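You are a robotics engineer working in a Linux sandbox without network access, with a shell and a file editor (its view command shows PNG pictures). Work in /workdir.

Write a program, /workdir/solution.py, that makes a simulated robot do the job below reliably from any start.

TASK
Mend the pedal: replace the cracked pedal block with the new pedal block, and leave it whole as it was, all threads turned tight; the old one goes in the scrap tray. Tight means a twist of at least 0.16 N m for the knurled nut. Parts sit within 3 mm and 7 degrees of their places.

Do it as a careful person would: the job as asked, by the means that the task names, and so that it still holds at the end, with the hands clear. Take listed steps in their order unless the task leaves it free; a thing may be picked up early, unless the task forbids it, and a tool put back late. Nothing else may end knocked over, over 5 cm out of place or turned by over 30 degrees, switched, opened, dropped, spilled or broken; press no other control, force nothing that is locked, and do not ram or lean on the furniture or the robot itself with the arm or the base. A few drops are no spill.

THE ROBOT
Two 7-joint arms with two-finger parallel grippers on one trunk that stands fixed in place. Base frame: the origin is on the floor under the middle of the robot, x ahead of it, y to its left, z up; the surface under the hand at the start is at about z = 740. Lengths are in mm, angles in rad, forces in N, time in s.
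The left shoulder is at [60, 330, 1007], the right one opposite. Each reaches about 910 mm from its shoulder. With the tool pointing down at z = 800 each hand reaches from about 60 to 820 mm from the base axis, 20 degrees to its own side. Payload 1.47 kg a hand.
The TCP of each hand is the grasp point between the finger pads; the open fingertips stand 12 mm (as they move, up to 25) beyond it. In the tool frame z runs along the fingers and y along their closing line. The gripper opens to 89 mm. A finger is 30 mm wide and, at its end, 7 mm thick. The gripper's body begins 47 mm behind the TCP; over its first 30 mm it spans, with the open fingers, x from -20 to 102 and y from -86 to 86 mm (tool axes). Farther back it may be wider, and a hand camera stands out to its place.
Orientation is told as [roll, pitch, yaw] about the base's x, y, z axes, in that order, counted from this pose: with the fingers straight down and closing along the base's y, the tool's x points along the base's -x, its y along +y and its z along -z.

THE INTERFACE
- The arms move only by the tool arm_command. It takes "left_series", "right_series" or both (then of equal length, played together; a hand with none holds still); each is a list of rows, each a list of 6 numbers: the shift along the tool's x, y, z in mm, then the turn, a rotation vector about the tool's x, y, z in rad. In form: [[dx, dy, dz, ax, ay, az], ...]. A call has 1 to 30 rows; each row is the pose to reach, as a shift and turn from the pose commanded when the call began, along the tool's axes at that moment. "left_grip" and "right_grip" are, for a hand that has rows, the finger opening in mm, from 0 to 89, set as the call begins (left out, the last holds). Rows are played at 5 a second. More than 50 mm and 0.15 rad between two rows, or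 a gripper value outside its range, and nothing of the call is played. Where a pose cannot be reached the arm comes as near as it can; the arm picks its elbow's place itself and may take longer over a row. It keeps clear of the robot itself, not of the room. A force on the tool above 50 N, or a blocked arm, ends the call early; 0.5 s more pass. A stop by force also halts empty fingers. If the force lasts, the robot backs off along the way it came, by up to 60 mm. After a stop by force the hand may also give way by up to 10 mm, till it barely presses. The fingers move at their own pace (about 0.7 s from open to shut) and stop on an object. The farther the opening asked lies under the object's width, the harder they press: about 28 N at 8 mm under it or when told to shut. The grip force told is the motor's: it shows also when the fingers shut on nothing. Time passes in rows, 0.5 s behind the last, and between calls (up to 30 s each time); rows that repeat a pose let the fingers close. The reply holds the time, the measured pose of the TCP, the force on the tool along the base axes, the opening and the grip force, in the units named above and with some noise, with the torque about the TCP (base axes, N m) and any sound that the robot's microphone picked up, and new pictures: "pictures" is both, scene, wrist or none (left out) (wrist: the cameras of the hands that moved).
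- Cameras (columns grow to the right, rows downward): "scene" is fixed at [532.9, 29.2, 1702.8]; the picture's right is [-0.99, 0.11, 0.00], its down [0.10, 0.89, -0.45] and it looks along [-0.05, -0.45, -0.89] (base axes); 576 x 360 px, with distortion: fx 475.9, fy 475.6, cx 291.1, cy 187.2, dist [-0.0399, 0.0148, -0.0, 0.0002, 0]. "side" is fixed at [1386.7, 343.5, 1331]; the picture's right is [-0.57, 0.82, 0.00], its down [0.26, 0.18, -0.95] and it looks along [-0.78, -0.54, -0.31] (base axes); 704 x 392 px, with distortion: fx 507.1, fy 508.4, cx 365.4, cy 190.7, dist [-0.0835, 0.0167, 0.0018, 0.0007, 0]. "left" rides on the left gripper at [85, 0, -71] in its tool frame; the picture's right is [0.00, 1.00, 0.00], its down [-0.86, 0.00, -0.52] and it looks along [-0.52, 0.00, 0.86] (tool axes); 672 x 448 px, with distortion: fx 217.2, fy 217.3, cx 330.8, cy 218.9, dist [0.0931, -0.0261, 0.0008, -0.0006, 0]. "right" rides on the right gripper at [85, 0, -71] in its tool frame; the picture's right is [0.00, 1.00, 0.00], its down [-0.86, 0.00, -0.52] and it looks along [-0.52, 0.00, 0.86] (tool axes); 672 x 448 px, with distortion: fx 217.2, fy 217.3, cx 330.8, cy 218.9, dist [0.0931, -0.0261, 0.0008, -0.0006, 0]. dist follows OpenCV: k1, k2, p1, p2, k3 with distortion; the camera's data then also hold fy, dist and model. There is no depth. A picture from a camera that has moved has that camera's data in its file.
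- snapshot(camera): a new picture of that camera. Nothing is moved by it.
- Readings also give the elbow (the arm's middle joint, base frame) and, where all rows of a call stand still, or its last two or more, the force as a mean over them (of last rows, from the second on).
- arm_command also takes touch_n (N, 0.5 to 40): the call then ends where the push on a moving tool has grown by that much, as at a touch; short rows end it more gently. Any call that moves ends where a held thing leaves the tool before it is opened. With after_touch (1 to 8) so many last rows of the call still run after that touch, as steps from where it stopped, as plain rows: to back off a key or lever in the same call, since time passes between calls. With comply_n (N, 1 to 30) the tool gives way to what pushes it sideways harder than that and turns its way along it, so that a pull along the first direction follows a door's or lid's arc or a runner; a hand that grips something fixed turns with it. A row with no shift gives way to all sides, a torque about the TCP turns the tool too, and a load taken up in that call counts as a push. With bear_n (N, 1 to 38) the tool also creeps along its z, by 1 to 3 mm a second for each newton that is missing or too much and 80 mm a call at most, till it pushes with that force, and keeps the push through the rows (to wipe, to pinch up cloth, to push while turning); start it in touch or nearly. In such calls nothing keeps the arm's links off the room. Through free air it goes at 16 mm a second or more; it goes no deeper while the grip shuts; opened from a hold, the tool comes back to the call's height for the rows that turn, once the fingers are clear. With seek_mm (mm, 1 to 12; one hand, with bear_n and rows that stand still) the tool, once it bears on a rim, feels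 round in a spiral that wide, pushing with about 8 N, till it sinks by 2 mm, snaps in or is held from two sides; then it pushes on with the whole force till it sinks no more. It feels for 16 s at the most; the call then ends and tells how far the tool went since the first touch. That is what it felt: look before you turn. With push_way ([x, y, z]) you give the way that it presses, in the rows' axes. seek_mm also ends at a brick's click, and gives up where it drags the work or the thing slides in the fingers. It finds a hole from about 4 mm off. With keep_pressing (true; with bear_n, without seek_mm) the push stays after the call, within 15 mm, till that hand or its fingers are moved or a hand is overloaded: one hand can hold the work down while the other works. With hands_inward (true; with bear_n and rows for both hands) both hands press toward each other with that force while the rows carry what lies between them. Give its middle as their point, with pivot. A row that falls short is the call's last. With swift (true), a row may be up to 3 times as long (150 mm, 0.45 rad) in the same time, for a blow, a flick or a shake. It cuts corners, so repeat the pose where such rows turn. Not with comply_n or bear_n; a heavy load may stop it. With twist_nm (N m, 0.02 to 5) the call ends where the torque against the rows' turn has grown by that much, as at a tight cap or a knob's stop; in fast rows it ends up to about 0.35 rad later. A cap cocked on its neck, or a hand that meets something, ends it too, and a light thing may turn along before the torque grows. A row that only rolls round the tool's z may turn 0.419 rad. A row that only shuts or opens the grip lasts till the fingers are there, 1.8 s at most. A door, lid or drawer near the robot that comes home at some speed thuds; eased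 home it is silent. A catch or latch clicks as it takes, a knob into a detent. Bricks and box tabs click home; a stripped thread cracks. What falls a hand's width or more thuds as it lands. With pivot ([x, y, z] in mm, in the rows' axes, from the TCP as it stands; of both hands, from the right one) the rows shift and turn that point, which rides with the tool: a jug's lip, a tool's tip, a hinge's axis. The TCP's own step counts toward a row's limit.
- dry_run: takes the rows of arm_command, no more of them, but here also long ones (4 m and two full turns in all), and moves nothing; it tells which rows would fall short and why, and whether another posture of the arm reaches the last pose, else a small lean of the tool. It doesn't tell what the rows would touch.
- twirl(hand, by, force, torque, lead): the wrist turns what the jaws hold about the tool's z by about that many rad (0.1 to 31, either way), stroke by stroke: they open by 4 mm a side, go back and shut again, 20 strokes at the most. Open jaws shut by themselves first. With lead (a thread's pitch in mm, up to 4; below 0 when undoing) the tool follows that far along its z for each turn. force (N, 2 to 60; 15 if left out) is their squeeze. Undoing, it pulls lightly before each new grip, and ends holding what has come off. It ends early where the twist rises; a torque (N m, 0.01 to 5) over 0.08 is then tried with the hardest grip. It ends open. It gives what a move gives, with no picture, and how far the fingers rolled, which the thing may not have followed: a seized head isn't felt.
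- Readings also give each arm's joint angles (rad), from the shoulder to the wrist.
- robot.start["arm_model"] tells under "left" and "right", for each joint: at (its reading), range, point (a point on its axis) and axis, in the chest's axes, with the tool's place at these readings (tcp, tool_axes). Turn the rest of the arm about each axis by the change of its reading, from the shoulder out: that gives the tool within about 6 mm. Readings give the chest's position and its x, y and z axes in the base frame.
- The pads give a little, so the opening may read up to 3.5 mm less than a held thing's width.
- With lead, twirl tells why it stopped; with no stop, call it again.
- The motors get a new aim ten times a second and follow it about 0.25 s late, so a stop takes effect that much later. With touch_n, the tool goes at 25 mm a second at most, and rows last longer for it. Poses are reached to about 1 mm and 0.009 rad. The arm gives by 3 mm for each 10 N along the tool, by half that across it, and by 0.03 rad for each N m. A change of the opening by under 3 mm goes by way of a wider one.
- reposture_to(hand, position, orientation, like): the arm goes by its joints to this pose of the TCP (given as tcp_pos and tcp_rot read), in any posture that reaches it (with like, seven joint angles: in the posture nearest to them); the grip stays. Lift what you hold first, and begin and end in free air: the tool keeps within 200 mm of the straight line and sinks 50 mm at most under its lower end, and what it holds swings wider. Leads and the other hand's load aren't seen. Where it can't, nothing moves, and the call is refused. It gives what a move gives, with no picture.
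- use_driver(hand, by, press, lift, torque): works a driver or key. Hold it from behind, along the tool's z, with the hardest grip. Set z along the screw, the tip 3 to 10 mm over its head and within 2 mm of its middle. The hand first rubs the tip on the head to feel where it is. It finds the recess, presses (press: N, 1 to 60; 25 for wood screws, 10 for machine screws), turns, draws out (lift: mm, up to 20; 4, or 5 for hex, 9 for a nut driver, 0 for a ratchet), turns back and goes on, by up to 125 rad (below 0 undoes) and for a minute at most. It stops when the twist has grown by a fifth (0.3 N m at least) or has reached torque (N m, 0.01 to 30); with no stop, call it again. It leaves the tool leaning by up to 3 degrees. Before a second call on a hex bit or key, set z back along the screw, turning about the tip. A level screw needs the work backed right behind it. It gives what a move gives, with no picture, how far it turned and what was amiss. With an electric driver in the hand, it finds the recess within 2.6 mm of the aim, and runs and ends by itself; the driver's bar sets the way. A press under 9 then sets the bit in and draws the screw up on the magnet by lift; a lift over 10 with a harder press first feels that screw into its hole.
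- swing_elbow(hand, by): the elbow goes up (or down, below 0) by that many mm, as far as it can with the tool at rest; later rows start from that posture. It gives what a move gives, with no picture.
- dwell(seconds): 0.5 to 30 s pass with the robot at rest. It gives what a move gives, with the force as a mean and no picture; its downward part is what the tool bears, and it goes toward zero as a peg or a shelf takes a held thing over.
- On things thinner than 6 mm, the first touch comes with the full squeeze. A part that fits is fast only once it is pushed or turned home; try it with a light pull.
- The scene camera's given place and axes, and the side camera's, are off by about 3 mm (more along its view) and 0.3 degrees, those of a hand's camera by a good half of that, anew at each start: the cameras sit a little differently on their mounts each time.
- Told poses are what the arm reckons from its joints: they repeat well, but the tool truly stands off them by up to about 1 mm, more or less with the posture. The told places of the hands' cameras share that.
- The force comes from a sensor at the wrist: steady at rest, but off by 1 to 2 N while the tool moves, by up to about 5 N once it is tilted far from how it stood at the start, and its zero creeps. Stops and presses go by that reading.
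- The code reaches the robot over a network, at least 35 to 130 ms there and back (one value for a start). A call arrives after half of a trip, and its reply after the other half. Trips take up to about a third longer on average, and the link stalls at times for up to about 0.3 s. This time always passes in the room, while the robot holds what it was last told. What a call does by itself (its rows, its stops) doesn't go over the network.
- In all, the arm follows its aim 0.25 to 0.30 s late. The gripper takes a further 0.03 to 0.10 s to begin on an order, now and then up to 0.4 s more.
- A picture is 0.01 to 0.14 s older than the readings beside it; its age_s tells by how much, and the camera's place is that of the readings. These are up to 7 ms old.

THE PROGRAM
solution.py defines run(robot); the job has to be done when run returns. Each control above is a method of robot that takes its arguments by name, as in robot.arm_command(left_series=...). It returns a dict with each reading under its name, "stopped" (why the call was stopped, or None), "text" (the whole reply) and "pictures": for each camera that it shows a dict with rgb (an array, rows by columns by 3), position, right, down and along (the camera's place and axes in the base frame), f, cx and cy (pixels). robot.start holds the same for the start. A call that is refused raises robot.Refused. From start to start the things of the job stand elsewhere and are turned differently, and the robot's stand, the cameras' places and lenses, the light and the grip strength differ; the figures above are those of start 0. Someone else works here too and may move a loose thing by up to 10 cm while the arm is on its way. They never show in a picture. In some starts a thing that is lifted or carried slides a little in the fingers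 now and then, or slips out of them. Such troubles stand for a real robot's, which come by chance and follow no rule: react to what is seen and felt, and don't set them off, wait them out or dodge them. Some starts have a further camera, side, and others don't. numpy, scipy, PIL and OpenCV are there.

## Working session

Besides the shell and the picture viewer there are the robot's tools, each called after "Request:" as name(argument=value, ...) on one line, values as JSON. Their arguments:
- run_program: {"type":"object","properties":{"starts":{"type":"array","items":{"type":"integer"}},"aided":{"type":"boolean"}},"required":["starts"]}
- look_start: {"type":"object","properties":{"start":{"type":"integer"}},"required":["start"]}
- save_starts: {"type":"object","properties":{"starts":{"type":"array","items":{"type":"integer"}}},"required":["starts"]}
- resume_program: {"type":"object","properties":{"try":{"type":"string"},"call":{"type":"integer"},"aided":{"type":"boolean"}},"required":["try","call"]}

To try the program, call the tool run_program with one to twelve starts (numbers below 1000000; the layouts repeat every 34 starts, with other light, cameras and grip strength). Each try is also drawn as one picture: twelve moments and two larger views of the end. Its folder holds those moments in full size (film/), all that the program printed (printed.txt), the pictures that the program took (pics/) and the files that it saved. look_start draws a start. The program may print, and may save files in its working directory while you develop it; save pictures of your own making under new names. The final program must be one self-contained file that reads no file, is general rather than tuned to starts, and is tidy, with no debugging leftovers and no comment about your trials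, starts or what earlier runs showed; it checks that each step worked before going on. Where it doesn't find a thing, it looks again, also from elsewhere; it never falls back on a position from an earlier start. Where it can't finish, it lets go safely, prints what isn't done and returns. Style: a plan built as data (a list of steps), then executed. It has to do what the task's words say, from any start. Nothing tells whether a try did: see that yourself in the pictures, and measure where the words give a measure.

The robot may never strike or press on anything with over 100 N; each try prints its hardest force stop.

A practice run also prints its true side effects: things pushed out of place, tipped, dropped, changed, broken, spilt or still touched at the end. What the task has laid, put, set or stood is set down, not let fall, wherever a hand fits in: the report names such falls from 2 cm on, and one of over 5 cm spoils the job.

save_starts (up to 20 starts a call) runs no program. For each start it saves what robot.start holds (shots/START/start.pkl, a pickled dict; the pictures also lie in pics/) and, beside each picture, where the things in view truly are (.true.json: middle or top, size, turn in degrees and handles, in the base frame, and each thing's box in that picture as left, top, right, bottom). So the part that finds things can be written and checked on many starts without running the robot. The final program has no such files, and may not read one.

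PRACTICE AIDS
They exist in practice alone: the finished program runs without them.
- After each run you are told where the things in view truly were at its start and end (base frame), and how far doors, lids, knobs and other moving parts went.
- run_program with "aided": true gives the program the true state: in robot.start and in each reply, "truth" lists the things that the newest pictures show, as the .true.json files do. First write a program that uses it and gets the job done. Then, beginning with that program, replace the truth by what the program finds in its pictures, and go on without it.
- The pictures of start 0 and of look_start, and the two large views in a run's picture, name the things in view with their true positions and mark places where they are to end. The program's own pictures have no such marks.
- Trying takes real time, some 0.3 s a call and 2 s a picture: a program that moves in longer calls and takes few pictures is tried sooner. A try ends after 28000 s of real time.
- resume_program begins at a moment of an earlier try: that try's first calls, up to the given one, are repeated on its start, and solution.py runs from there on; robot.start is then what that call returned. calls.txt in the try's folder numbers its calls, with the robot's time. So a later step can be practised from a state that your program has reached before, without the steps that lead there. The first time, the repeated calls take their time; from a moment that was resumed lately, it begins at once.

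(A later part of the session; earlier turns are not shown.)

```bash
cd /workdir && cp final_v27.py solution.py && wc -l src/*.py && ls runs | tail -15 && grep -n "REFUSED" runs/035_start*/trace.txt | head -20
```

```text
   80 src/dbg.py
   67 src/p0_head.py
  365 src/p1_vision.py
  175 src/p2_arm.py
  254 src/p3_parts.py
  957 src/p4_job.py
 1898 total
032_start9
033_start251
034_start257
035_start0
035_start1
035_start10
035_start18
035_start2
035_start23
035_start3
035_start31
035_start4
035_start47
035_start5
035_start9
runs/035_start0/trace.txt:402:364 REFUSED scrap.set_down.feel_down arm_command {'touch_n': 3.0, 'right_series': [[-41.253951032023174, -0.6374922059339364, 42.42064088057488, -0.0013218854973769878, 0.010063635278230364, -0.00317636009142192], [-42.94270926867561, -0.6444225837405203, 44.25986456925162, -0.0013082956476059514, 0.01010647751703123, -0.0032423464162637354], [-44.63146750532807, -0.6513529615471687, 46.09908825792832, -0.0012947039383657064, 0.010149321728745926, -0.0033083310771298384], [-46.320225741980536, -0.6582833393538172, 47.93831194660503, -0.001281110369671872, 0.010192167913302488, -0.0033743140739165966], [-48.00898397863296, -0.6652137171604572, 49.77753563528177, -0.0012675149415402223, 0.010235016070629249, -0.0034402954065204023], [-49.69774221528543, -0.6721440949671057, 51.61675932395848, -0.0012539176539864306, 0.01027786620065439, -0.0035062750748376115], [-51.3865004519379, -0.679074472773698, 53.45598301263518, -0.0012403185070262337, 0.010320718303306246, -0.003572253078764615], [-53.075258688590324, -0.686004850580338, 55.295206701311926, -0.0012267175006753159, 0.010363572378512986, -0.0036382294181978043], [-54.764016925242714, -0.692935228386987, 57.134430389988545, -0.001213114634949399, 0.010406428426202898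, -0.0037042040930335587], [-56.45277516189514, -0.699865606193627, 58.97365407866529, -0.00119950990986421, 0.010449286446304157, -0.0037701771031682357], [-58.141533398547615, -0.7067959840002193, 60.81287776734199, -0.0011859033254354424, 0.01049214643874511, -0.0038361484484982456], [-59.830291635200076, -0.7137263618068678, 62.65210145601869, -0.0011722948816788252, 0.01053500840345388, -0.003902118128919943], [-61.5190498718525, -0.720656739613508, 64.49132514469544, -0.0011586845786100222, 0.010577872340358863, -0.003968086144329727], [-63.20780810850497, -0.7275871174201564, 66.33054883337215, -0.0011450724162447791, 0.010620738249388136, -0.0040340524946239475], [-64.89656634515744, -0.7345174952268049, 68.16977252204885, -0.0011314583945987893, 0.010663606130470054, -0.004100017179699031], [-66.58532458180987, -0.7414478730333887, 70.00899621072558, -0.0011178425136877915, 0.010706475983532826, -0.004165980199451314], [-68.27408281846233, -0.7483782508400372, 71.8482198994023, -0.0011042247735274756, 0.010749347808504747, -0.004231941553777199], [-69.96284105511475, -0.7553086286466771, 73.68744358807903, -0.0010906051741335502, 0.010792221605313871, -0.00429790124257301], [-71.65159929176723, -0.7622390064533255, 75.52666727675575, -0.0010769837155217208, 0.010835097373888674, -0.004363859265735231], [-73.34035752841969, -0.769169384259974, 77.36589096543244, -0.001063360397707714, 0.010877975114157312, -0.004429815623160173], [-75.02911576507205, -0.7760997620665584, 79.2051146541091, -0.001049735220707239, 0.010920854826047972, -0.004495770314744187], [-76.71787400172451, -0.783030139873207, 81.0443383427858, -0.0010361081845359963, 0.010963736509489003, -0.004561723340383741], [-78.40663223837697, -0.7899605176798555, 82.88356203146252, -0.0010224792892096907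, 0.011006620164408508, -0.004627674699975123], [-80.0953904750294, -0.7968908954864955, 84.72278572013926, -0.001008848534744029, 0.011049505790734895, -0.004693624393414786]]} row 1 steps farther than a row can; nothing moved
runs/035_start0/trace.txt:434:374 REFUSED scrap.set_down.feel_down arm_command {'touch_n': 3.0, 'right_series': [[-40.2288933555683, -1.701602249988192, 42.5625834913554, -0.0025525093785333285, 0.010434765401486246, -0.0016278488726540349], [-41.89911078040431, -1.715708574564568, 44.3819116121564, -0.0025748774457526255, 0.010492335423785358, -0.0016030388251769717], [-43.56932820524031, -1.7298148991408877, 46.2012397329574, -0.002597246944694049, 0.010549905443781368, -0.0015782300632443782], [-45.239545630076314, -1.7439212237172634, 48.02056785375841, -0.0026196178753207953, 0.010607475461442212, -0.0015534225868975872], [-46.90976305491229, -1.758027548293592, 49.83989597455928, -0.0026419902375960456, 0.010665045476735443, -0.0015286163961778466], [-48.579980479748286, -1.772133872869968, 51.65922409536029, -0.0026643640314830295, 0.010722615489628906, -0.0015038114911264772], [-50.2501979045843, -1.7862401974462876, 53.47855221616128, -0.0026867392569449398, 0.010780185500090283, -0.0014790078717847367], [-51.920415329420294, -1.8003465220226635, 55.297880336962294, -0.0027091159139449794, 0.010837755508087509, -0.00145420553819394], [-53.5906327542563, -1.8144528465990393, 57.1172084577633, -0.00273149400244632, 0.010895325513588005, -0.0014294044903953532], [-55.26085017909223, -1.8285591711753593, 58.936536578564215, -0.002753873522412212, 0.01095289551655976, -0.0014046047284302636], [-56.931067603928234, -1.8426654957517352, 60.75586469936522, -0.0027762544738058103, 0.011010465516970425, -0.0013798062523399845], [-58.60128502876424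, -1.8567718203280548, 62.575192820166215, -0.002798636856590326, 0.01106803551478776, -0.0013550090621657779], [-60.271502453600164, -1.8708781449044312, 64.39452094096714, -0.0028210206707289867, 0.011125605509979477, -0.0013302131579489217], [-61.94171987843622, -1.8849844694807592, 66.2138490617681, -0.002843405916184939, 0.011183175502513281, -0.0013054185397307376], [-63.611937303272214, -1.8990907940571353, 68.0331771825691, -0.00286579259292143, 0.011240745492357072, -0.0012806252075524911], [-65.28215472810822, -1.9131971186334549, 69.85250530337011, -0.0028881807009016507, 0.01129831547947851, -0.0012558331614554847], [-66.95237215294422, -1.9273034432098304, 71.67183342417111, -0.002910570240088772, 0.011355885463845212, -0.0012310424014809855], [-68.62258957778015, -1.9414097677862068, 73.49116154497203, -0.00293296121044603, 0.011413455445425142, -0.001206252927670288], [-70.29280700261616, -1.9555160923625265, 75.31048966577303, -0.002955353611936619, 0.011471025424185832, -0.0011814647400646648], [-71.96302442745215, -1.9696224169389025, 77.12981778657404, -0.002977747444523716, 0.011528595400095116, -0.00115667783870542], [-73.63324185228817, -1.983728741515222, 78.94914590737504, -0.0030001427081705486, 0.011586165373120854, -0.0011318922236338682], [-75.3034592771242, -1.9978350660916067, 80.768474028176, -0.003022539402840289, 0.011643735343230549, -0.0011071078948912418], [-76.97367670196014, -2.0119413906679267, 82.58780214897692, -0.0030449375284961697, 0.011701305310392226, -0.0010823248525188875], [-78.64389412679614, -2.0260477152443026, 84.40713026977792, -0.003067337085101378, 0.011758875274573328, -0.0010575430965580382]]} row 1 steps farther than a row can; nothing moved
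runs/035_start0/trace.txt:466:384 REFUSED scrap.set_down.feel_down arm_command {'touch_n': 3.0, 'right_series': [[-39.885121278787224, -0.712545960324095, 42.51191882721964, -0.002135992262810651, 0.009053597007411814, -0.001562875805161732], [-41.55796589627549, -0.7209599109666014, 44.33085046351142, -0.002168225661615938, 0.009095894237084875, -0.001594090569475953], [-43.23081051376367, -0.7293738616091647, 46.14978209980312, -0.0022004590148157386, 0.009138191531399704, -0.001625305293290997], [-44.90365513125193, -0.7377878122516712, 47.9687137360949, -0.0022326923224119475, 0.00918048889035638, -0.0016565199766047118], [-46.57649974874019, -0.746201762894234, 49.787645372386685, -0.0022649255844064066, 0.009222786313954803, -0.0016877346194149679], [-48.249344366228456, -0.7546157135367405, 51.606577008678464, -0.0022971588008009595, 0.009265083802194863, -0.001718949221719584], [-49.922188983716715, -0.7630296641793033, 53.42550864497025, -0.0023293919715974844, 0.009307381355076763, -0.001750163783516498], [-51.595033601204904, -0.7714436148218103, 55.244440281261944, -0.002361625096797836, 0.009349678972600327, -0.0017813783048035098], [-53.267878218693156, -0.779857565464373, 57.063371917553724, -0.0023938581764038577, 0.00939197665476555, -0.0018125927855785092], [-54.94072283618146, -0.7882715161069442, 58.882303553845475, -0.0024260912104174153, 0.009434274401572313, -0.0018438072258393262], [-56.613567453669646, -0.7966854667494513, 60.70123519013717, -0.0024583241988403903, 0.009476572213020765, -0.001875021625583849], [-58.286412071157905, -0.8050994173920141, 62.520166826428955, -0.002490557141674609, 0.009518870089110816, -0.0019062359848099487], [-59.959256688646164, -0.8135133680345206, 64.33909846272073, -0.002522790038921933, 0.009561168029842323,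 -0.001937450303515456], [-61.63210130613442, -0.8219273186770834, 66.15803009901252, -0.0025550228905842384, 0.009603466035215476, -0.001968664581698254], [-63.30494592362269, -0.8303412693195898, 67.9769617353043, -0.0025872556966633565, 0.009645764105230013, -0.001999878819356195], [-64.97779054111086, -0.8387552199621531, 69.795893371596, -0.0026194884571611667, 0.009688062239886063, -0.0020310930164871483], [-66.65063515859913, -0.8471691706046597, 71.61482500788777, -0.0026517211720795, 0.009730360439183494, -0.0020623071730889804], [-68.3234797760874, -0.8555831212472224, 73.43375664417955, -0.0026839538414202683, 0.009772658703122338, -0.0020935212891595], [-69.99632439357565, -0.863997071889729, 75.25268828047133, -0.0027161864651852946, 0.009814957031702617, -0.002124735364696629], [-71.66916901106391, -0.8724110225322914, 77.07161991676313, -0.0027484190433764186, 0.009857255424924263, -0.0021559493996982024], [-73.3420136285521, -0.8808249731748546, 78.89055155305482, -0.002780651575995534, 0.00989955388278726, -0.002187163394162107], [-75.01485824604036, -0.8892389238173612, 80.7094831893466, -0.0028128840630444784, 0.00994185240529144, -0.0022183773480861663], [-76.68770286352866, -0.8976528744599327, 82.52841482563835, -0.0028451165045251113, 0.009984150992436993, -0.002249591261468268], [-78.36054748101692, -0.9060668251024392, 84.34734646193013, -0.002877348900439293, 0.010026449644223718, -0.0022808051343062327]]} row 1 steps farther than a row can; nothing moved
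runs/035_start0/trace.txt:498:394 REFUSED scrap.set_down.feel_down arm_command {'touch_n': 3.0, 'right_series': [[-39.89498844175707, -0.45991640591870103, 42.01193671916988, -0.003645842809765682, 0.01119182163060762, -0.0010158166748058394], [-41.558708824268386, -0.46484427082653407, 43.851327216024956, -0.003698391551120684, 0.011279646944926981, -0.0010246978550742588], [-43.222429206779765, -0.46977213573442284, 45.69071771288012, -0.003750942171348559, 0.01136747096539895, -0.001033580712680084], [-44.8861495892911, -0.4747000006422465, 47.53010820973532, -0.0038034946703430347, 0.011455293691986564, -0.0010424652477151878], [-46.54986997180248, -0.4796278655501351, 49.369498706590484, -0.0038560490479977866, 0.011543115124652793, -0.0010513514602713576], [-48.213590354313865, -0.4845557304579676, 51.20888920344564, -0.003908605304206507, 0.011630935263360878, -0.0010602393504404678], [-49.877310736825244, -0.4894835953658562, 53.04827970030081, -0.003961163438862887, 0.011718754108073789, -0.0010691289183143004], [-51.54103111933663, -0.4944114602736888, 54.88767019715597, -0.004013723451860663, 0.01180657165875463, -0.0010780201639846746], [-53.20475150184793, -0.49933932518157803, 56.72706069401105, -0.004066285343093537, 0.011894387915366638, -0.001086913087543404], [-54.86847188435931, -0.5042671900894666, 58.56645119086622, -0.004118849112455184, 0.011982202877872706, -0.001095807689082335], [-56.532192266870695, -0.5091950549972992, 60.40584168772138, -0.0041714147598393096, 0.012070016546236116, -0.0011047039686932982], [-58.19591264938207, -0.5141229199051878, 62.245232184576544, -0.004223982285139605, 0.012157828920419639, -0.0011136019264680883], [-59.85963303189346, -0.5190507848130204, 64.08462268143171, -0.004276551688249827, 0.012245640000386677, -0.0011225015624984928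], [-61.52335341440484, -0.5239786497209089, 65.92401317828687, -0.004329122969063581, 0.012333449786100164, -0.0011314028768764073], [-63.18707379691618, -0.5289065146287327, 67.76340367514207, -0.004381696127474658, 0.012421258277523144, -0.0011403058696935883], [-64.85079417942755, -0.5338343795366213, 69.60279417199723, -0.004434271163376707, 0.01250906547461885, -0.0011492105410419078], [-66.51451456193887, -0.5387622444444544, 71.4421846688523, -0.004486848076663461, 0.01259687137735033, -0.001158116891013152], [-68.17823494445024, -0.5436901093523431, 73.28157516570748, -0.004539426867228587, 0.01268467598568055, -0.00116702491969914], [-69.84195532696162, -0.5486179742601757, 75.12096566256264, -0.004592007534965794, 0.01277247929957268, -0.0011759346271917237], [-71.50567570947301, -0.5535458391680642, 76.9603561594178, -0.004644590079768822, 0.012860281318989914, -0.0011848460135826927], [-73.16939609198438, -0.5584737040759529, 78.79974665627297, -0.004697174501531306, 0.012948082043895139, -0.0011937590789639128], [-74.83311647449577, -0.5634015689837855, 80.63913715312813, -0.004749760800147, 0.013035881474251455, -0.001202673823427127], [-76.49683685700715, -0.5683294338916739, 82.47852764998329, -0.00480234897550959, 0.013123679610022143, -0.001211590247064229], [-78.16055723951852, -0.5732572987995065, 84.31791814683847, -0.004854939027512751, 0.013211476451170066, -0.0012205083499670169]]} row 1 steps farther than a row can; nothing moved
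runs/035_start0/trace.txt:530:404 REFUSED scrap.set_down.feel_down arm_command {'touch_n': 3.0, 'right_series': [[-40.3605513911965, -0.7425722400165674, 41.84061377328915, -0.0029689880660867377, 0.009193268814593454, -0.0011644270018005543], [-42.03273601701882, -0.7546977296864152, 43.66629923470898, -0.002981202853180797, 0.009281119213468693, -0.0011509241589274719], [-43.70492064284113, -0.7668232193563195, 45.491984696128824, -0.0029934188352977293, 0.009368969611212585, -0.00113742238984247], [-45.37710526866344, -0.7789487090261673, 47.317670157548655, -0.003005636012390545, 0.009456820007810566, -0.0011239216945983376], [-47.04928989448575, -0.7910741986960713, 49.14335561896849, -0.0030178543844121978, 0.009544670403247758, -0.0011104220732478403], [-48.72147452030807, -0.8031996883659193, 50.96904108038832, -0.0030300739513156203, 0.009632520797509248, -0.0010969235258437378], [-50.393659146130304, -0.8153251780358238, 52.79472654180808, -0.0030422947130538175, 0.009720371190580437, -0.001083426052438772], [-52.065843771952615, -0.8274506677056717, 54.62041200322791, -0.003054516669579758, 0.009808221582446453, -0.0010699296530857444], [-53.738028397774926, -0.8395761573755758, 56.44609746464775, -0.0030667398208464093, 0.009896071973092687, -0.0010564343278373907], [-55.41021302359728, -0.8517016470454887, 58.27178292606755, -0.0030789641668067477, 0.009983922362504338, -0.0010429400767465122], [-57.08239764941959, -0.8638271367153365, 60.09746838748739, -0.0030911897074137277, 0.01007177275066644, -0.0010294468998658167], [-58.75458227524182, -0.875952626385241, 61.92315384890714, -0.003103416442620335, 0.010159623137564392, -0.0010159547972481058], [-60.42676690106414, -0.8880781160550888, 63.74883931032697, -0.0031156443723795385, 0.010247473523183418, -0.0010024637689461226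], [-62.09895152688645, -0.9002036057249928, 65.57452477174681, -0.003127873496644283, 0.010335323907508707, -0.0009889738150126478], [-63.77113615270876, -0.9123290953948408, 67.40021023316665, -0.0031401038153675894, 0.010423174290525486, -0.0009754849355004339], [-65.44332077853107, -0.924454585064745, 69.22589569458648, -0.003152335328502386, 0.010511024672219002, -0.0009619971304622253], [-67.11550540435331, -0.9365800747345931, 71.05158115600624, -0.0031645680360016786, 0.010598875052574551, -0.0009485103999507939], [-68.78769003017563, -0.9487055644044973, 72.87726661742607, -0.003176801937818389, 0.01068672543157732, -0.000935024744018951], [-70.45987465599794, -0.9608310540743451, 74.7029520788459, -0.003189037033905537, 0.010774575809212393, -0.0009215401627193648], [-72.13205928182025, -0.9729565437442491, 76.52863754026573, -0.0032012733242160773, 0.010862426185465285, -0.0009080566561048925], [-73.80424390764256, -0.9850820334141535, 78.35432300168559, -0.0032135108087029554, 0.010950276560321076, -0.0008945742242282565], [-75.47642853346487, -0.9972075230840013, 80.18000846310541, -0.00322574948731917, 0.01103812693376491, -0.0008810928671421893], [-77.14861315928722, -1.009333012753914, 82.00569392452522, -0.0032379893600176955, 0.011125977305782112, -0.0008676125848994952], [-78.82079778510946, -1.0214585024237623, 83.83137938594496, -0.0032502304267514755, 0.011213827676357912, -0.0008541333775529526]]} row 1 steps farther than a row can; nothing moved
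runs/035_start4/trace.txt:831:786 REFUSED put_on.fetch.put_by._find_fallen.find_fallen.find_below.look_round._dropping_travel.travel.sweep arm_command {'left_series': [[49.9325101544475, -146.32202951076127, -27.894633559045076, 0.14872296429421597, -0.16095002900285785, 1.8782950350270247], [52.99200330882542, -155.50137175783982, -29.614272127805048, 0.14869694589833837, -0.16441553925285024, 1.9968793652526176], [56.051496463203435, -164.68071400491831, -31.333910696565127, 0.14708646480536966, -0.16733621668683182, 2.1155112763223913], [59.110989617581446, -173.86005625199684, -33.053549265325096, 0.14377500929892673, -0.16975123651603197, 2.2341743861285055], [62.170482771959485, -183.0393984990754, -34.773187834085185, 0.13863589447329042, -0.17170326079371498, 2.3528499817136916]], 'left_grip': 60.0} row 1 steps farther than a row can; nothing moved
```

```bash
cd /workdir && cat src/p0_head.py src/p2_arm.py
```

```text
"""Mend the pedal: swap the cracked block for the new one and screw the pedal together again.

Lengths are in mm and angles in rad. Positions are in the robot's base frame.
"""
from dataclasses import dataclass, replace
from functools import lru_cache, partial
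from itertools import product

import cv2
import numpy as np
from scipy import ndimage
from scipy.optimize import least_squares
from scipy.spatial.transform import Rotation

UP = np.array([0.0, 0.0, 1.0])
TABLE = 740.0

# The pedal and its parts; heights count from the table.
ROD_OFFSET = 33.0
BLOCK_SEAT = 50.0
PLATE_SEAT = 122.0
NUT_SEAT = 125.0
STUD_TOP = 133.0
CAP_TOP = 137.0
NUT_TOP = 143.0
THREAD = 12 * np.pi
TIGHTENING = (0.22,) * 6 + (0.2, 0.2, 0.19, 0.18, 0.18, 0.175, 0.17, 0.17, 0.165, 0.165)
TRAY_HALF = np.array([55.0, 75.0])
TRAY_FLOOR = 4.0
TRAY_RIM = 30.0


def wrap(angle, period=2 * np.pi):
    return (angle + period / 2) % period - period / 2


def heading(angle):
    return np.array([np.cos(angle), np.sin(angle), 0.0])


def turned(axis, angle):
    return Rotation.from_rotvec(np.multiply(axis, angle)).as_matrix()


def turn_between(first, second):
    """The rotation vector, in the base frame, that takes one set of axes to another."""
    return Rotation.from_matrix(second @ first.T).as_rotvec()


def pose_distance(position, rotation, other_position, other_rotation):
    """How far two poses lie apart, at their origin or 100 mm from it."""
    return max(np.linalg.norm(position - other_position), 100 * np.linalg.norm(turn_between(rotation, other_rotation)))


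def at_height(point, z):
    return np.array([point[0], point[1], z], float)


def apart(a, b):
    return float(np.hypot(a[0] - b[0], a[1] - b[1]))


def prism_gap(points, centre, turn, half, top):
    """How far points lie outside a box that stands on the table."""
    local = np.abs((points - centre) @ turned(UP, turn))
    outside = np.column_stack([local[:, :2] - half, points[:, 2] - top])
    return np.linalg.norm(np.maximum(outside, 0), axis=1) + np.minimum(outside.max(1), 0)


# ---------------------------------------------------------------- the arm

FINGER_TIP = 25.0
FINGERS_DOWN = np.diag([-1.0, 1.0, -1.0])
WRIST_RANGE = 2.65
STILL = np.zeros(6)


class Setback(Exception):
    """A step didn't work out; it may be tried again."""


def pointing_down(yaw, lean=0.0):
    """The tool's axes with the fingers down, leaned about their closing line."""
    return turned(UP, yaw) @ turned([0, 1, 0], lean) @ FINGERS_DOWN


def yaw_of(rotation):
    return np.arctan2(-rotation[0, 1], rotation[1, 1])


def is_leaned(rotation):
    return rotation[2, 2] > -0.98


@lru_cache(maxsize=32)
def hand_points(opening):
    """Points on the outside of the hand, in the tool's axes."""
    gap = opening / 2
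    finger = [(-15, 15, gap, gap + 8, 0, FINGER_TIP), (-15, 15, gap, gap + 13, -16, 0),
              (-12, 12, gap, gap + 20, -35, -16), (-8, 8, gap, gap + 32, -47, -33), (-8, 8, gap, gap + 43, -92, -45)]
    body = [(-23, 23, -54, 54, -70, -47), (-36, 36, -55, 55, -150, -70), (-59, -36, -21, 21, -121, -79),
            (36, 107, -15, 15, -125, -61), (-50, 50, -50, 50, -290, -150)]
    mirrored = [(x0, x1, -y1, -y0, z0, z1) for x0, x1, y0, y1, z0, z1 in finger]
    points = []
    for box in np.reshape(finger + mirrored + body, (-1, 3, 2)):
        ticks = [np.linspace(low, high, int((high - low) / 14) + 2) for low, high in box]
        cells = np.stack(np.meshgrid(*ticks), -1).reshape(-1, 3)
        points.append(cells[((cells == box[:, 0]) | (cells == box[:, 1])).any(1)])
    return np.vstack(points)


class Arm:
    """One arm, moved by poses in the base frame."""

    def __init__(self, robot, side):
        self.robot, self.side, self.reading = robot, side, robot.start
        self.sense = 1 if side == "left" else -1
        shoulder = robot.start["arm_model"][side]["point"][0]
        self.shoulder = np.add(robot.start["chest position"], np.dot(shoulder, robot.start["chest axes"]))
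        self.mount_error = np.zeros(6)
        self.take_aim(1.0)

    @property
    def position(self):
        return np.array(self.reading[self.side + "_tcp_pos"], float)

    @property
    def rotation(self):
        return Rotation.from_euler("xyz", self.reading[self.side + "_tcp_rot"]).as_matrix() @ FINGERS_DOWN

    @property
    def width(self):
        return self.reading[self.side + "_gripper_width"]

    @property
    def twist(self):
        """The last joint's angle, counted anticlockwise from above."""
        return self.sense * self.reading[self.side + "_joint angles"][6]

    @property
    def stopped(self):
        return self.reading.get("stopped")

    def look(self):
        return View(self.robot.snapshot(camera=self.side)["pictures"][self.side], True, self.mount_error)

    def bearing(self, point):
        return np.arctan2(point[1] - self.shoulder[1], point[0] - self.shoulder[0])

    def easy_yaw(self, point):
        """The yaw that has the wrist near the middle of its range over a point."""
        return self.bearing(point) + np.pi

    def slack(self, position, rotation):
        """How far a pose lies inside the reach: the wrist's bend sits 247 behind the TCP and 76 beside the tool."""
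        to_wrist = position - 247 * rotation[:, 2] - self.shoulder
        along = to_wrist @ rotation[:, 2]
        return 649 - np.hypot(along, np.linalg.norm(to_wrist - along * rotation[:, 2]) - 76)

    def within_reach(self, position, rotation):
        """The pose, tipped outward about the fingers' ends by as little as the reach asks for."""
        pivot = position + 20 * rotation[:, 2]
        axis = np.cross(heading(self.bearing(position)), UP)
        for tip in np.arange(0.0, 0.7, 0.004):
            tipped = turned(axis, tip) @ rotation
            if self.slack(pivot - 20 * tipped[:, 2], tipped) >= 5:
                return pivot - 20 * tipped[:, 2], tipped
        raise Setback("a place is out of reach")

    def take_aim(self, share):
        """Moves the reckoning of the commanded pose toward the measured one; rows count from the commanded pose."""
        if share < 1:
            self.aim = self.aim + share * (self.position - self.aim)
            self.aim_rotation = turned(turn_between(self.aim_rotation, self.rotation), share) @ self.aim_rotation
        else:
            self.aim, self.aim_rotation = self.position, self.rotation
        self.doubt = max(share / (1 + share), 0.15)

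    def command(self, rows, grip=None, **options):
        """Plays rows; tells whether they ran to their end."""
        options[self.side + "_series"] = np.asarray(rows, float).tolist()
        if grip is not None:
            options[self.side + "_grip"] = float(grip)
        self.reading = self.robot.arm_command(**options)
        self.aim = self.aim + self.aim_rotation @ rows[-1][:3]
        self.aim_rotation = self.aim_rotation @ turned(rows[-1][3:], 1)
        if self.stopped or "bear_n" in options or not self.is_at(self.aim, self.aim_rotation):
            self.take_aim(1.0)
        elif np.linalg.norm(self.reading[self.side + "_force"]) < 1.5:
            self.take_aim(self.doubt)
        return not self.stopped

    def is_at(self, position, rotation, within=4.0):
        return pose_distance(position, rotation, self.position, self.rotation) < within

    def grip(self, opening):
        self.command([STILL], opening)

    def move(self, position, rotation, step=40.0, swing=None, hold=0, grip=None, **options):
        """Goes straight to a pose; swing is the way round the vertical, where the shorter one won't do."""
        start, start_rotation = self.aim, self.aim_rotation
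        position, rotation = self.within_reach(position, rotation)
        if swing is None:
            swing = wrap(yaw_of(rotation) - yaw_of(start_rotation))
        rest = turn_between(start_rotation, turned(UP, -swing) @ rotation)
        count = int(max(np.linalg.norm(position - start) / step, (abs(swing) + np.linalg.norm(rest)) / 0.13)) + 1
        shares = np.r_[np.arange(1, count + 1) / count, np.ones(hold)]
        for first in range(0, len(shares), 24):
            rows = [self.row_to(start + share * (position - start),
                                turned(UP, share * swing) @ turned(rest, share) @ start_rotation)
                    for share in shares[first:first + 24]]
            if not self.command(rows, grip, **options):
                return False
        return True

    def row_to(self, position, rotation):
        return (np.array([position - self.aim, turn_between(self.aim_rotation, rotation)]) @ self.aim_rotation).ravel()

    def roll(self, angle, step=0.41, lead=0.0, before=(), **options):
        """Rolls anticlockwise from above, rising by lead for each turn, after the rows given in before."""
        rows = list(before)
        start = rows[-1] if rows else np.zeros(6)
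        count = int(abs(angle) / step) + 1
        rows += [start - np.array([0, 0, lead / (2 * np.pi), 0, 0, 1]) * angle * (k + 1) / count for k in range(count)]
        return self.command(rows, **options)

    def sweep(self, position, rotation, grip=None):
        """Goes to a pose through free air, the way round that keeps the wrist inside its range."""
        sideways = wrap(self.bearing(position) - self.bearing(self.position))
        swing = min(wrap(yaw_of(rotation) - yaw_of(self.rotation)) + np.array([-2, 0, 2]) * np.pi,
                    key=lambda angle: abs(self.twist + angle - sideways))
        early = np.clip(self.twist + swing, -WRIST_RANGE, WRIST_RANGE) - self.twist
        if abs(early) > 0.5 and self.rotation[2, 2] < -0.97:
            yaw = yaw_of(self.rotation)
            if not self.roll(early, grip=grip):
                return False
            swing -= early + wrap(yaw_of(self.rotation) - yaw - early)
        return self.move(position, rotation, swing=swing, grip=grip)

    def twirl(self, angle, torque):
        self.reading = self.robot.twirl(hand=self.side, by=angle, force=30, torque=torque, lead=1.0)
        self.take_aim(1.0)
```

```bash
cd /workdir && cat src/p3_parts.py
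```

```text
# ---------------------------------------------------------------- the parts

@dataclass(frozen=True)
class Kind:
    """The shape of a part, whose own axes have their origin in the middle of its underside."""
    pieces: tuple       # the corners of its convex pieces
    half: tuple         # half its length and width
    height: float
    width: float        # where the fingers take it when it stands
    depth: float        # how far the fingertips then reach under its top
    turns: int          # how many turns about its axis are alike
    holes: tuple
    hole_radius: float
    see: object         # finds standing ones in a view
    sure: float         # the score from which such a find counts
    lies: tuple         # its axes in each way that it can come to rest
    rests: tuple        # tilts to set it down at, best first, each with how far off it still settles there
    holds: tuple        # ways to take it once fallen: point, closing line and width


def cylinder(radius, bottom, top):
    return np.vstack([circle(height * UP, radius, 12) for height in (bottom, top)])


def cuboid(half_length, half_width, top):
    return np.array(list(product((-half_length, half_length), (-half_width, half_width), (0.0, top))))


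STANDING = np.eye(3)
TIPPED = turned([0, 1, 0], 0.86)
LEANING = turned([0, 1, 0], 1.1)
PROPPED = turned([0, 1, 0], 1.35)
ON_ITS_SIDE = turned([0, 1, 0], np.pi / 2)
ON_ITS_EDGE = turned([1, 0, 0], 2.11)
UPSIDE_DOWN = turned([0, 1, 0], np.pi)
ALL_ROUND = [heading(k * np.pi / 6) for k in range(6)]
CAP_HOLDS = tuple((14 * UP, line, 17.2) for line in ALL_ROUND)

NUT = Kind(
    pieces=(cylinder(7.5, 0, 6), cylinder(11.2, 6, 18)), half=(11, 11), height=18, width=22.0, depth=10, turns=12,
    holes=((0, 0, 18),), hole_radius=3.0, see=see_nuts, sure=0.4,
    lies=(STANDING, TIPPED, ON_ITS_SIDE, UPSIDE_DOWN), rests=((0, 0.35), (np.pi / 2, 0.4), (np.pi, 0.01)),
    holds=((9 * UP, UP, 18.0), *((z * UP, line, 22.0) for z in (6, 9, 12, 17.5) for line in ALL_ROUND)))
PLATE = Kind(
    pieces=(cuboid(49, 14, 3), cylinder(8.6, 3, 15)), half=(49, 14), height=15, width=17.2, depth=10, turns=2,
    holes=((-ROD_OFFSET, 0, 3), (ROD_OFFSET, 0, 3)), hole_radius=3.8, see=see_plates, sure=0.52,
    lies=(STANDING, ON_ITS_EDGE, UPSIDE_DOWN), rests=((0, 1.2), (np.pi, 0.01)),
    holds=(*(((x, 0, 1.5), (0, 1, 0), 28.0) for x in (-35, 0, 35)),
           *(((x, y, 1.5), UP, 3.0) for x in (-28, 28) for y in (-7, 7))))
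BLOCK = Kind(
    pieces=(cuboid(12, 12, 72),), half=(12, 12), height=72, width=24.0, depth=30, turns=4,
    holes=((0, 0, 72),), hole_radius=3.4, see=see_blocks, sure=0.7,
    lies=(STANDING, LEANING, PROPPED, ON_ITS_SIDE), rests=((0, 0.01), (np.pi / 2, 0.01)),
    holds=((36 * UP, UP, 72.0), *((z * UP, line, 24.0) for z in (15, 36, 57) for line in ((1, 0, 0), (0, 1, 0))),
           *((36 * UP + 11 * heading(k * np.pi / 2), *way) for k in range(4)
             for way in ((UP, 72.0), (heading((k + 1) * np.pi / 2), 24.0)))))


@dataclass(eq=False)
class Part:
    """A part, its place and its pose; in the hand, the pose is in the tool's axes.

    The places are pedal, hand, tray, table (standing there), unseen (standing, but not where it was),
    fallen (in a known pose from which it can't be taken as usual) and lost.
    """
    name: str
    kind: Kind
    tint: object        # tells the pixels that may show it
    sure: float         # the match from which its outline counts as found
    place: str = "unseen"
    foot: np.ndarray = None
    axes: np.ndarray = None
    width: float = 0.0
    release: np.ndarray = None
    turned_in: float = 0.0

    def put(self, place, foot, axes):
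        self.place, self.foot, self.axes = place, np.array(foot, float), axes

    def hold(self, foot, axes, width, release=None):
        """Notes a hold; release is the tool's axes for setting down a part that was taken as it had fallen."""
        self.put("hand", foot, axes)
        self.width, self.release = width, release

    @property
    def setting_axes(self):
        return self.axes.T if self.release is None else self.release

    @property
    def holds(self):
        """The ways to take the part as it has fallen; a plate that is the right way up also has its cap."""
        return self.kind.holds + CAP_HOLDS * (self.kind is PLATE and bool(self.axes[2, 2] > 0.7))

    def alike_poses(self):
        """The part as it is and, for a block, which is the same at both ends, turned over."""
        return [self] + [replace(self, foot=self.top, axes=self.axes @ UPSIDE_DOWN)] * (self.kind is BLOCK)

    @property
    def top(self):
        return self.foot + self.kind.height * self.axes[:, 2]

    @property
    def middle(self):
        return (self.foot + self.top) / 2

    @property
    def points(self):
        return self.foot + np.vstack(self.kind.pieces) @ self.axes.T

    @property
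    def turn(self):
        return np.arctan2(self.axes[1, 0], self.axes[0, 0])


def release_for(part, rotation, rests):
    """How to set down a part taken with these tool axes at the best of these tilts that the table lets the hand reach.

    Gives a cost and the tool's axes, which are None if there is no way.
    """
    direction = rotation @ part.axes[:, 2]
    tilt = np.arccos(np.clip(direction[2], -1, 1))
    axis = np.cross(direction, UP)
    size = np.linalg.norm(axis) + 1e-9
    hand = hand_points(part.width + 14)
    fingers = hand[:, 2] > 0
    for rank, (rest, leeway) in enumerate(rests):
        axes = [axis / size] if size > 0.2 or abs(tilt - rest) < 0.3 else [rotation[:, 1], -rotation[:, 1]]
        for short, axis in product(np.arange(0, leeway, 0.04), axes):
            release = turned(axis, tilt - rest - short) @ rotation
            heights = hand @ release[2] - (part.points @ release[2]).min()
            drop, margin = -heights[fingers].min(), heights[~fingers].min()
            if drop < 4 and margin > 8 and release[2, 2] < -0.05 and abs(release[2, 1]) < 0.55:
                return 600 * rank + 100 * short + 100 * (1 + release[2, 2]) ** 2 + 300 / min(margin, 30), release
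    return np.inf, None


# ---------------------------------------------------------------- finding a part that has fallen

def ramp(value, zero, span):
    return np.clip((value - zero) / span, -1, 1)


def brassy(light, red, yellow):
    glare = (light > 0.3) & (red < -0.15)
    golden = np.minimum(ramp(yellow - 1.5 * red, 0.17, 0.1), ramp(yellow, -0.15, 0.1))
    return golden * np.clip(light + 2.2, 0, 1) * ~glare


def steely(light, red, yellow):
    return np.minimum.reduce([ramp(-red - yellow, 0.27, 0.12), ramp(red, -0.38, 0.08), ramp(light, -1.3, 0.3)])


def creamy(light, red, yellow):
    return np.minimum.reduce([ramp(-red - 0.5 * yellow, 0.15, 0.08), ramp(red, -0.36, 0.08), ramp(light, -1.0, 0.3),
                              ramp(-yellow, 0.06, 0.06)])


def tray_region(red, yellow):
    """The pixels within the outline of the largest blue patch."""
    blue = cv2.morphologyEx(np.uint8(red + yellow < -0.8), cv2.MORPH_OPEN, np.ones((3, 3)))
    patches, _ = cv2.findContours(blue, cv2.RETR_EXTERNAL, cv2.CHAIN_APPROX_SIMPLE)
    region = np.zeros_like(blue)
    if patches:
        cv2.fillConvexPoly(region, cv2.convexHull(max(patches, key=cv2.contourArea)), 1)
    return region > 0


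def dingy(light, red, yellow):
    """The cracked block is as brown as wood, but greyer than the wood round it, and lined both ways."""
    brown = np.minimum(ramp(red, -0.14, 0.05), ramp(0.28 - np.abs(yellow + 0.05), 0, 0.1))
    red_around = (cv2.medianBlur(np.uint8(np.clip(300 * red * (brown > 0) + 150, 0, 255)), 81) - 150.0) / 300
    greyer = np.clip(red_around - cv2.GaussianBlur(red, (0, 0), 1.5), -0.05, 0.1)
    crossed = np.log(np.sqrt(np.abs(cv2.cornerMinEigenVal(light, 5))) + 0.002)
    grooved = cv2.GaussianBlur(np.minimum(cv2.morphologyEx(light, cv2.MORPH_BLACKHAT, np.ones((5, 5))), 0.3), (0, 0), 2)
    on_wood = ramp(42 * greyer + 2 * np.clip(crossed - np.median(crossed), 0, 1.5) + 13 * grooved, 1.4, 1.5)
    return np.minimum(np.where(tray_region(red, yellow), 1, on_wood), brown)


class Silhouettes:
    """Views reduced to how much each pixel has a part's tint, from -1 to 1, with the known things blanked out."""

    def __init__(self, views, part, known):
        self.kind, self.masks = part.kind, []
        for view in views:
            mask = np.float32(part.tint(*np.moveaxis(view.layers, -1, 0)))
            for corners in map(view.project, known):
                if corners.min() > -100:
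                    cv2.fillConvexPoly(mask, cv2.convexHull(np.int32(corners)), 0)
            self.masks.append((view, mask))

    def spots(self, centre, possible):
        """Where the tint stands out from its surroundings, at the height of the part lying or standing."""
        step, found = 3.0, []
        for height in {14, max(self.kind.height - 4, 14)}:
            points, score = grid(centre + height * UP, 300, step), 0.0
            for view, mask in self.masks:
                plan = cv2.remap(mask, np.float32(view.project(points)), None, cv2.INTER_LINEAR)
                score += (ring_mean(plan, 0, 9, step) - 0.7 * ring_mean(plan, 15, 29, step)) / len(self.masks)
            score *= possible(points.reshape(-1, 3)).reshape(score.shape)
            found += [points[cell] for cell in peaks(score, 9, 10 if height == 14 else 3, 0.1)]
        return found

    def match(self, foot, axes):
        """How much more of the tint lies inside the part's outline than round it; a nut's bore counts too."""
        total = 0.0
        for view, mask in self.masks:
            outlines = [view.project(foot + piece @ axes.T) for piece in self.kind.pieces]
            corner = np.floor(np.vstack(outlines).min(0)) - 5
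            size = np.int32(np.vstack(outlines).max(0) - corner) + 6
            if corner.min() < -90 or size.max() > 300:
                continue
            inside = np.zeros(size[::-1], np.uint8)
            for outline in outlines:
                cv2.fillConvexPoly(inside, cv2.convexHull(np.int32((outline - corner) * 16)), 255, cv2.LINE_AA, 4)
            rim = cv2.dilate(inside, np.ones((7, 7))) - inside
            seen = cv2.warpAffine(mask, np.column_stack([np.eye(2), -corner]), tuple(size))
            total += np.average(seen, weights=inside) - np.average(seen, weights=rim)
            if self.kind is NUT:
                total += 0.4 * self.bore_contrast(view, foot, axes)
        return total / len(self.masks)

    @staticmethod
    def bore_contrast(view, foot, axes):
        """Above zero where a bore that should show does, below where it doesn't."""
        sight = (view.origin - foot) @ axes[:, 2] / np.linalg.norm(view.origin - foot)
        if abs(sight) < 0.3:
            return 0.0
        face, ring = foot + NUT.height * (sight > 0) * axes[:, 2], circle(np.zeros(3), 1, 8) @ axes.T
        core, rim = view.sample(face + np.array([1.5 * ring, 5.5 * ring]))[..., LIGHT]
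        return np.clip(np.median(rim) - core.mean(), 0, 0.8) - 0.4 * abs(sight)

    def fit(self, spot, floor_under, lies=None):
        """The resting pose near a spot that matches best: (score, foot, axes). Poses off the floor must earn it."""
        corners = np.vstack(self.kind.pieces) - self.kind.height / 2 * UP
        size = np.linalg.norm(corners, axis=1).max()

        def pose(lie, x):
            axes = turned(UP, x[3] / size) @ turned([x[4], x[5], 0], 1 / size) @ lie
            middle = at_height(x, floor_under(x) + abs(x[2]) - (corners @ axes[2]).min())
            return middle - self.kind.height / 2 * axes[:, 2], axes

        def judge(lie, x):
            foot, axes = pose(lie, x)
            rise = abs(x[2]) - (corners @ axes[2]).min() + (corners @ lie[2]).min()
            return self.match(foot, axes) - 0.04 * np.sqrt(abs(rise) + np.hypot(x[4], x[5]))

        starts = [np.array([*(spot + along * size * heading(turn))[:2], 0, size * turn, 0, 0])
                  for turn in np.arange(12) * np.pi / 6 for along in (-0.55, 0, 0.55)]
        fits = [(*climb(partial(judge, lie), start), lie) for lie in lies or self.kind.lies
                for start in sorted(starts, key=lambda x: -judge(lie, x))[:3]]
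        score, x, lie = max(fits, key=lambda fit: fit[0])
        return (score, *pose(lie, x))
```

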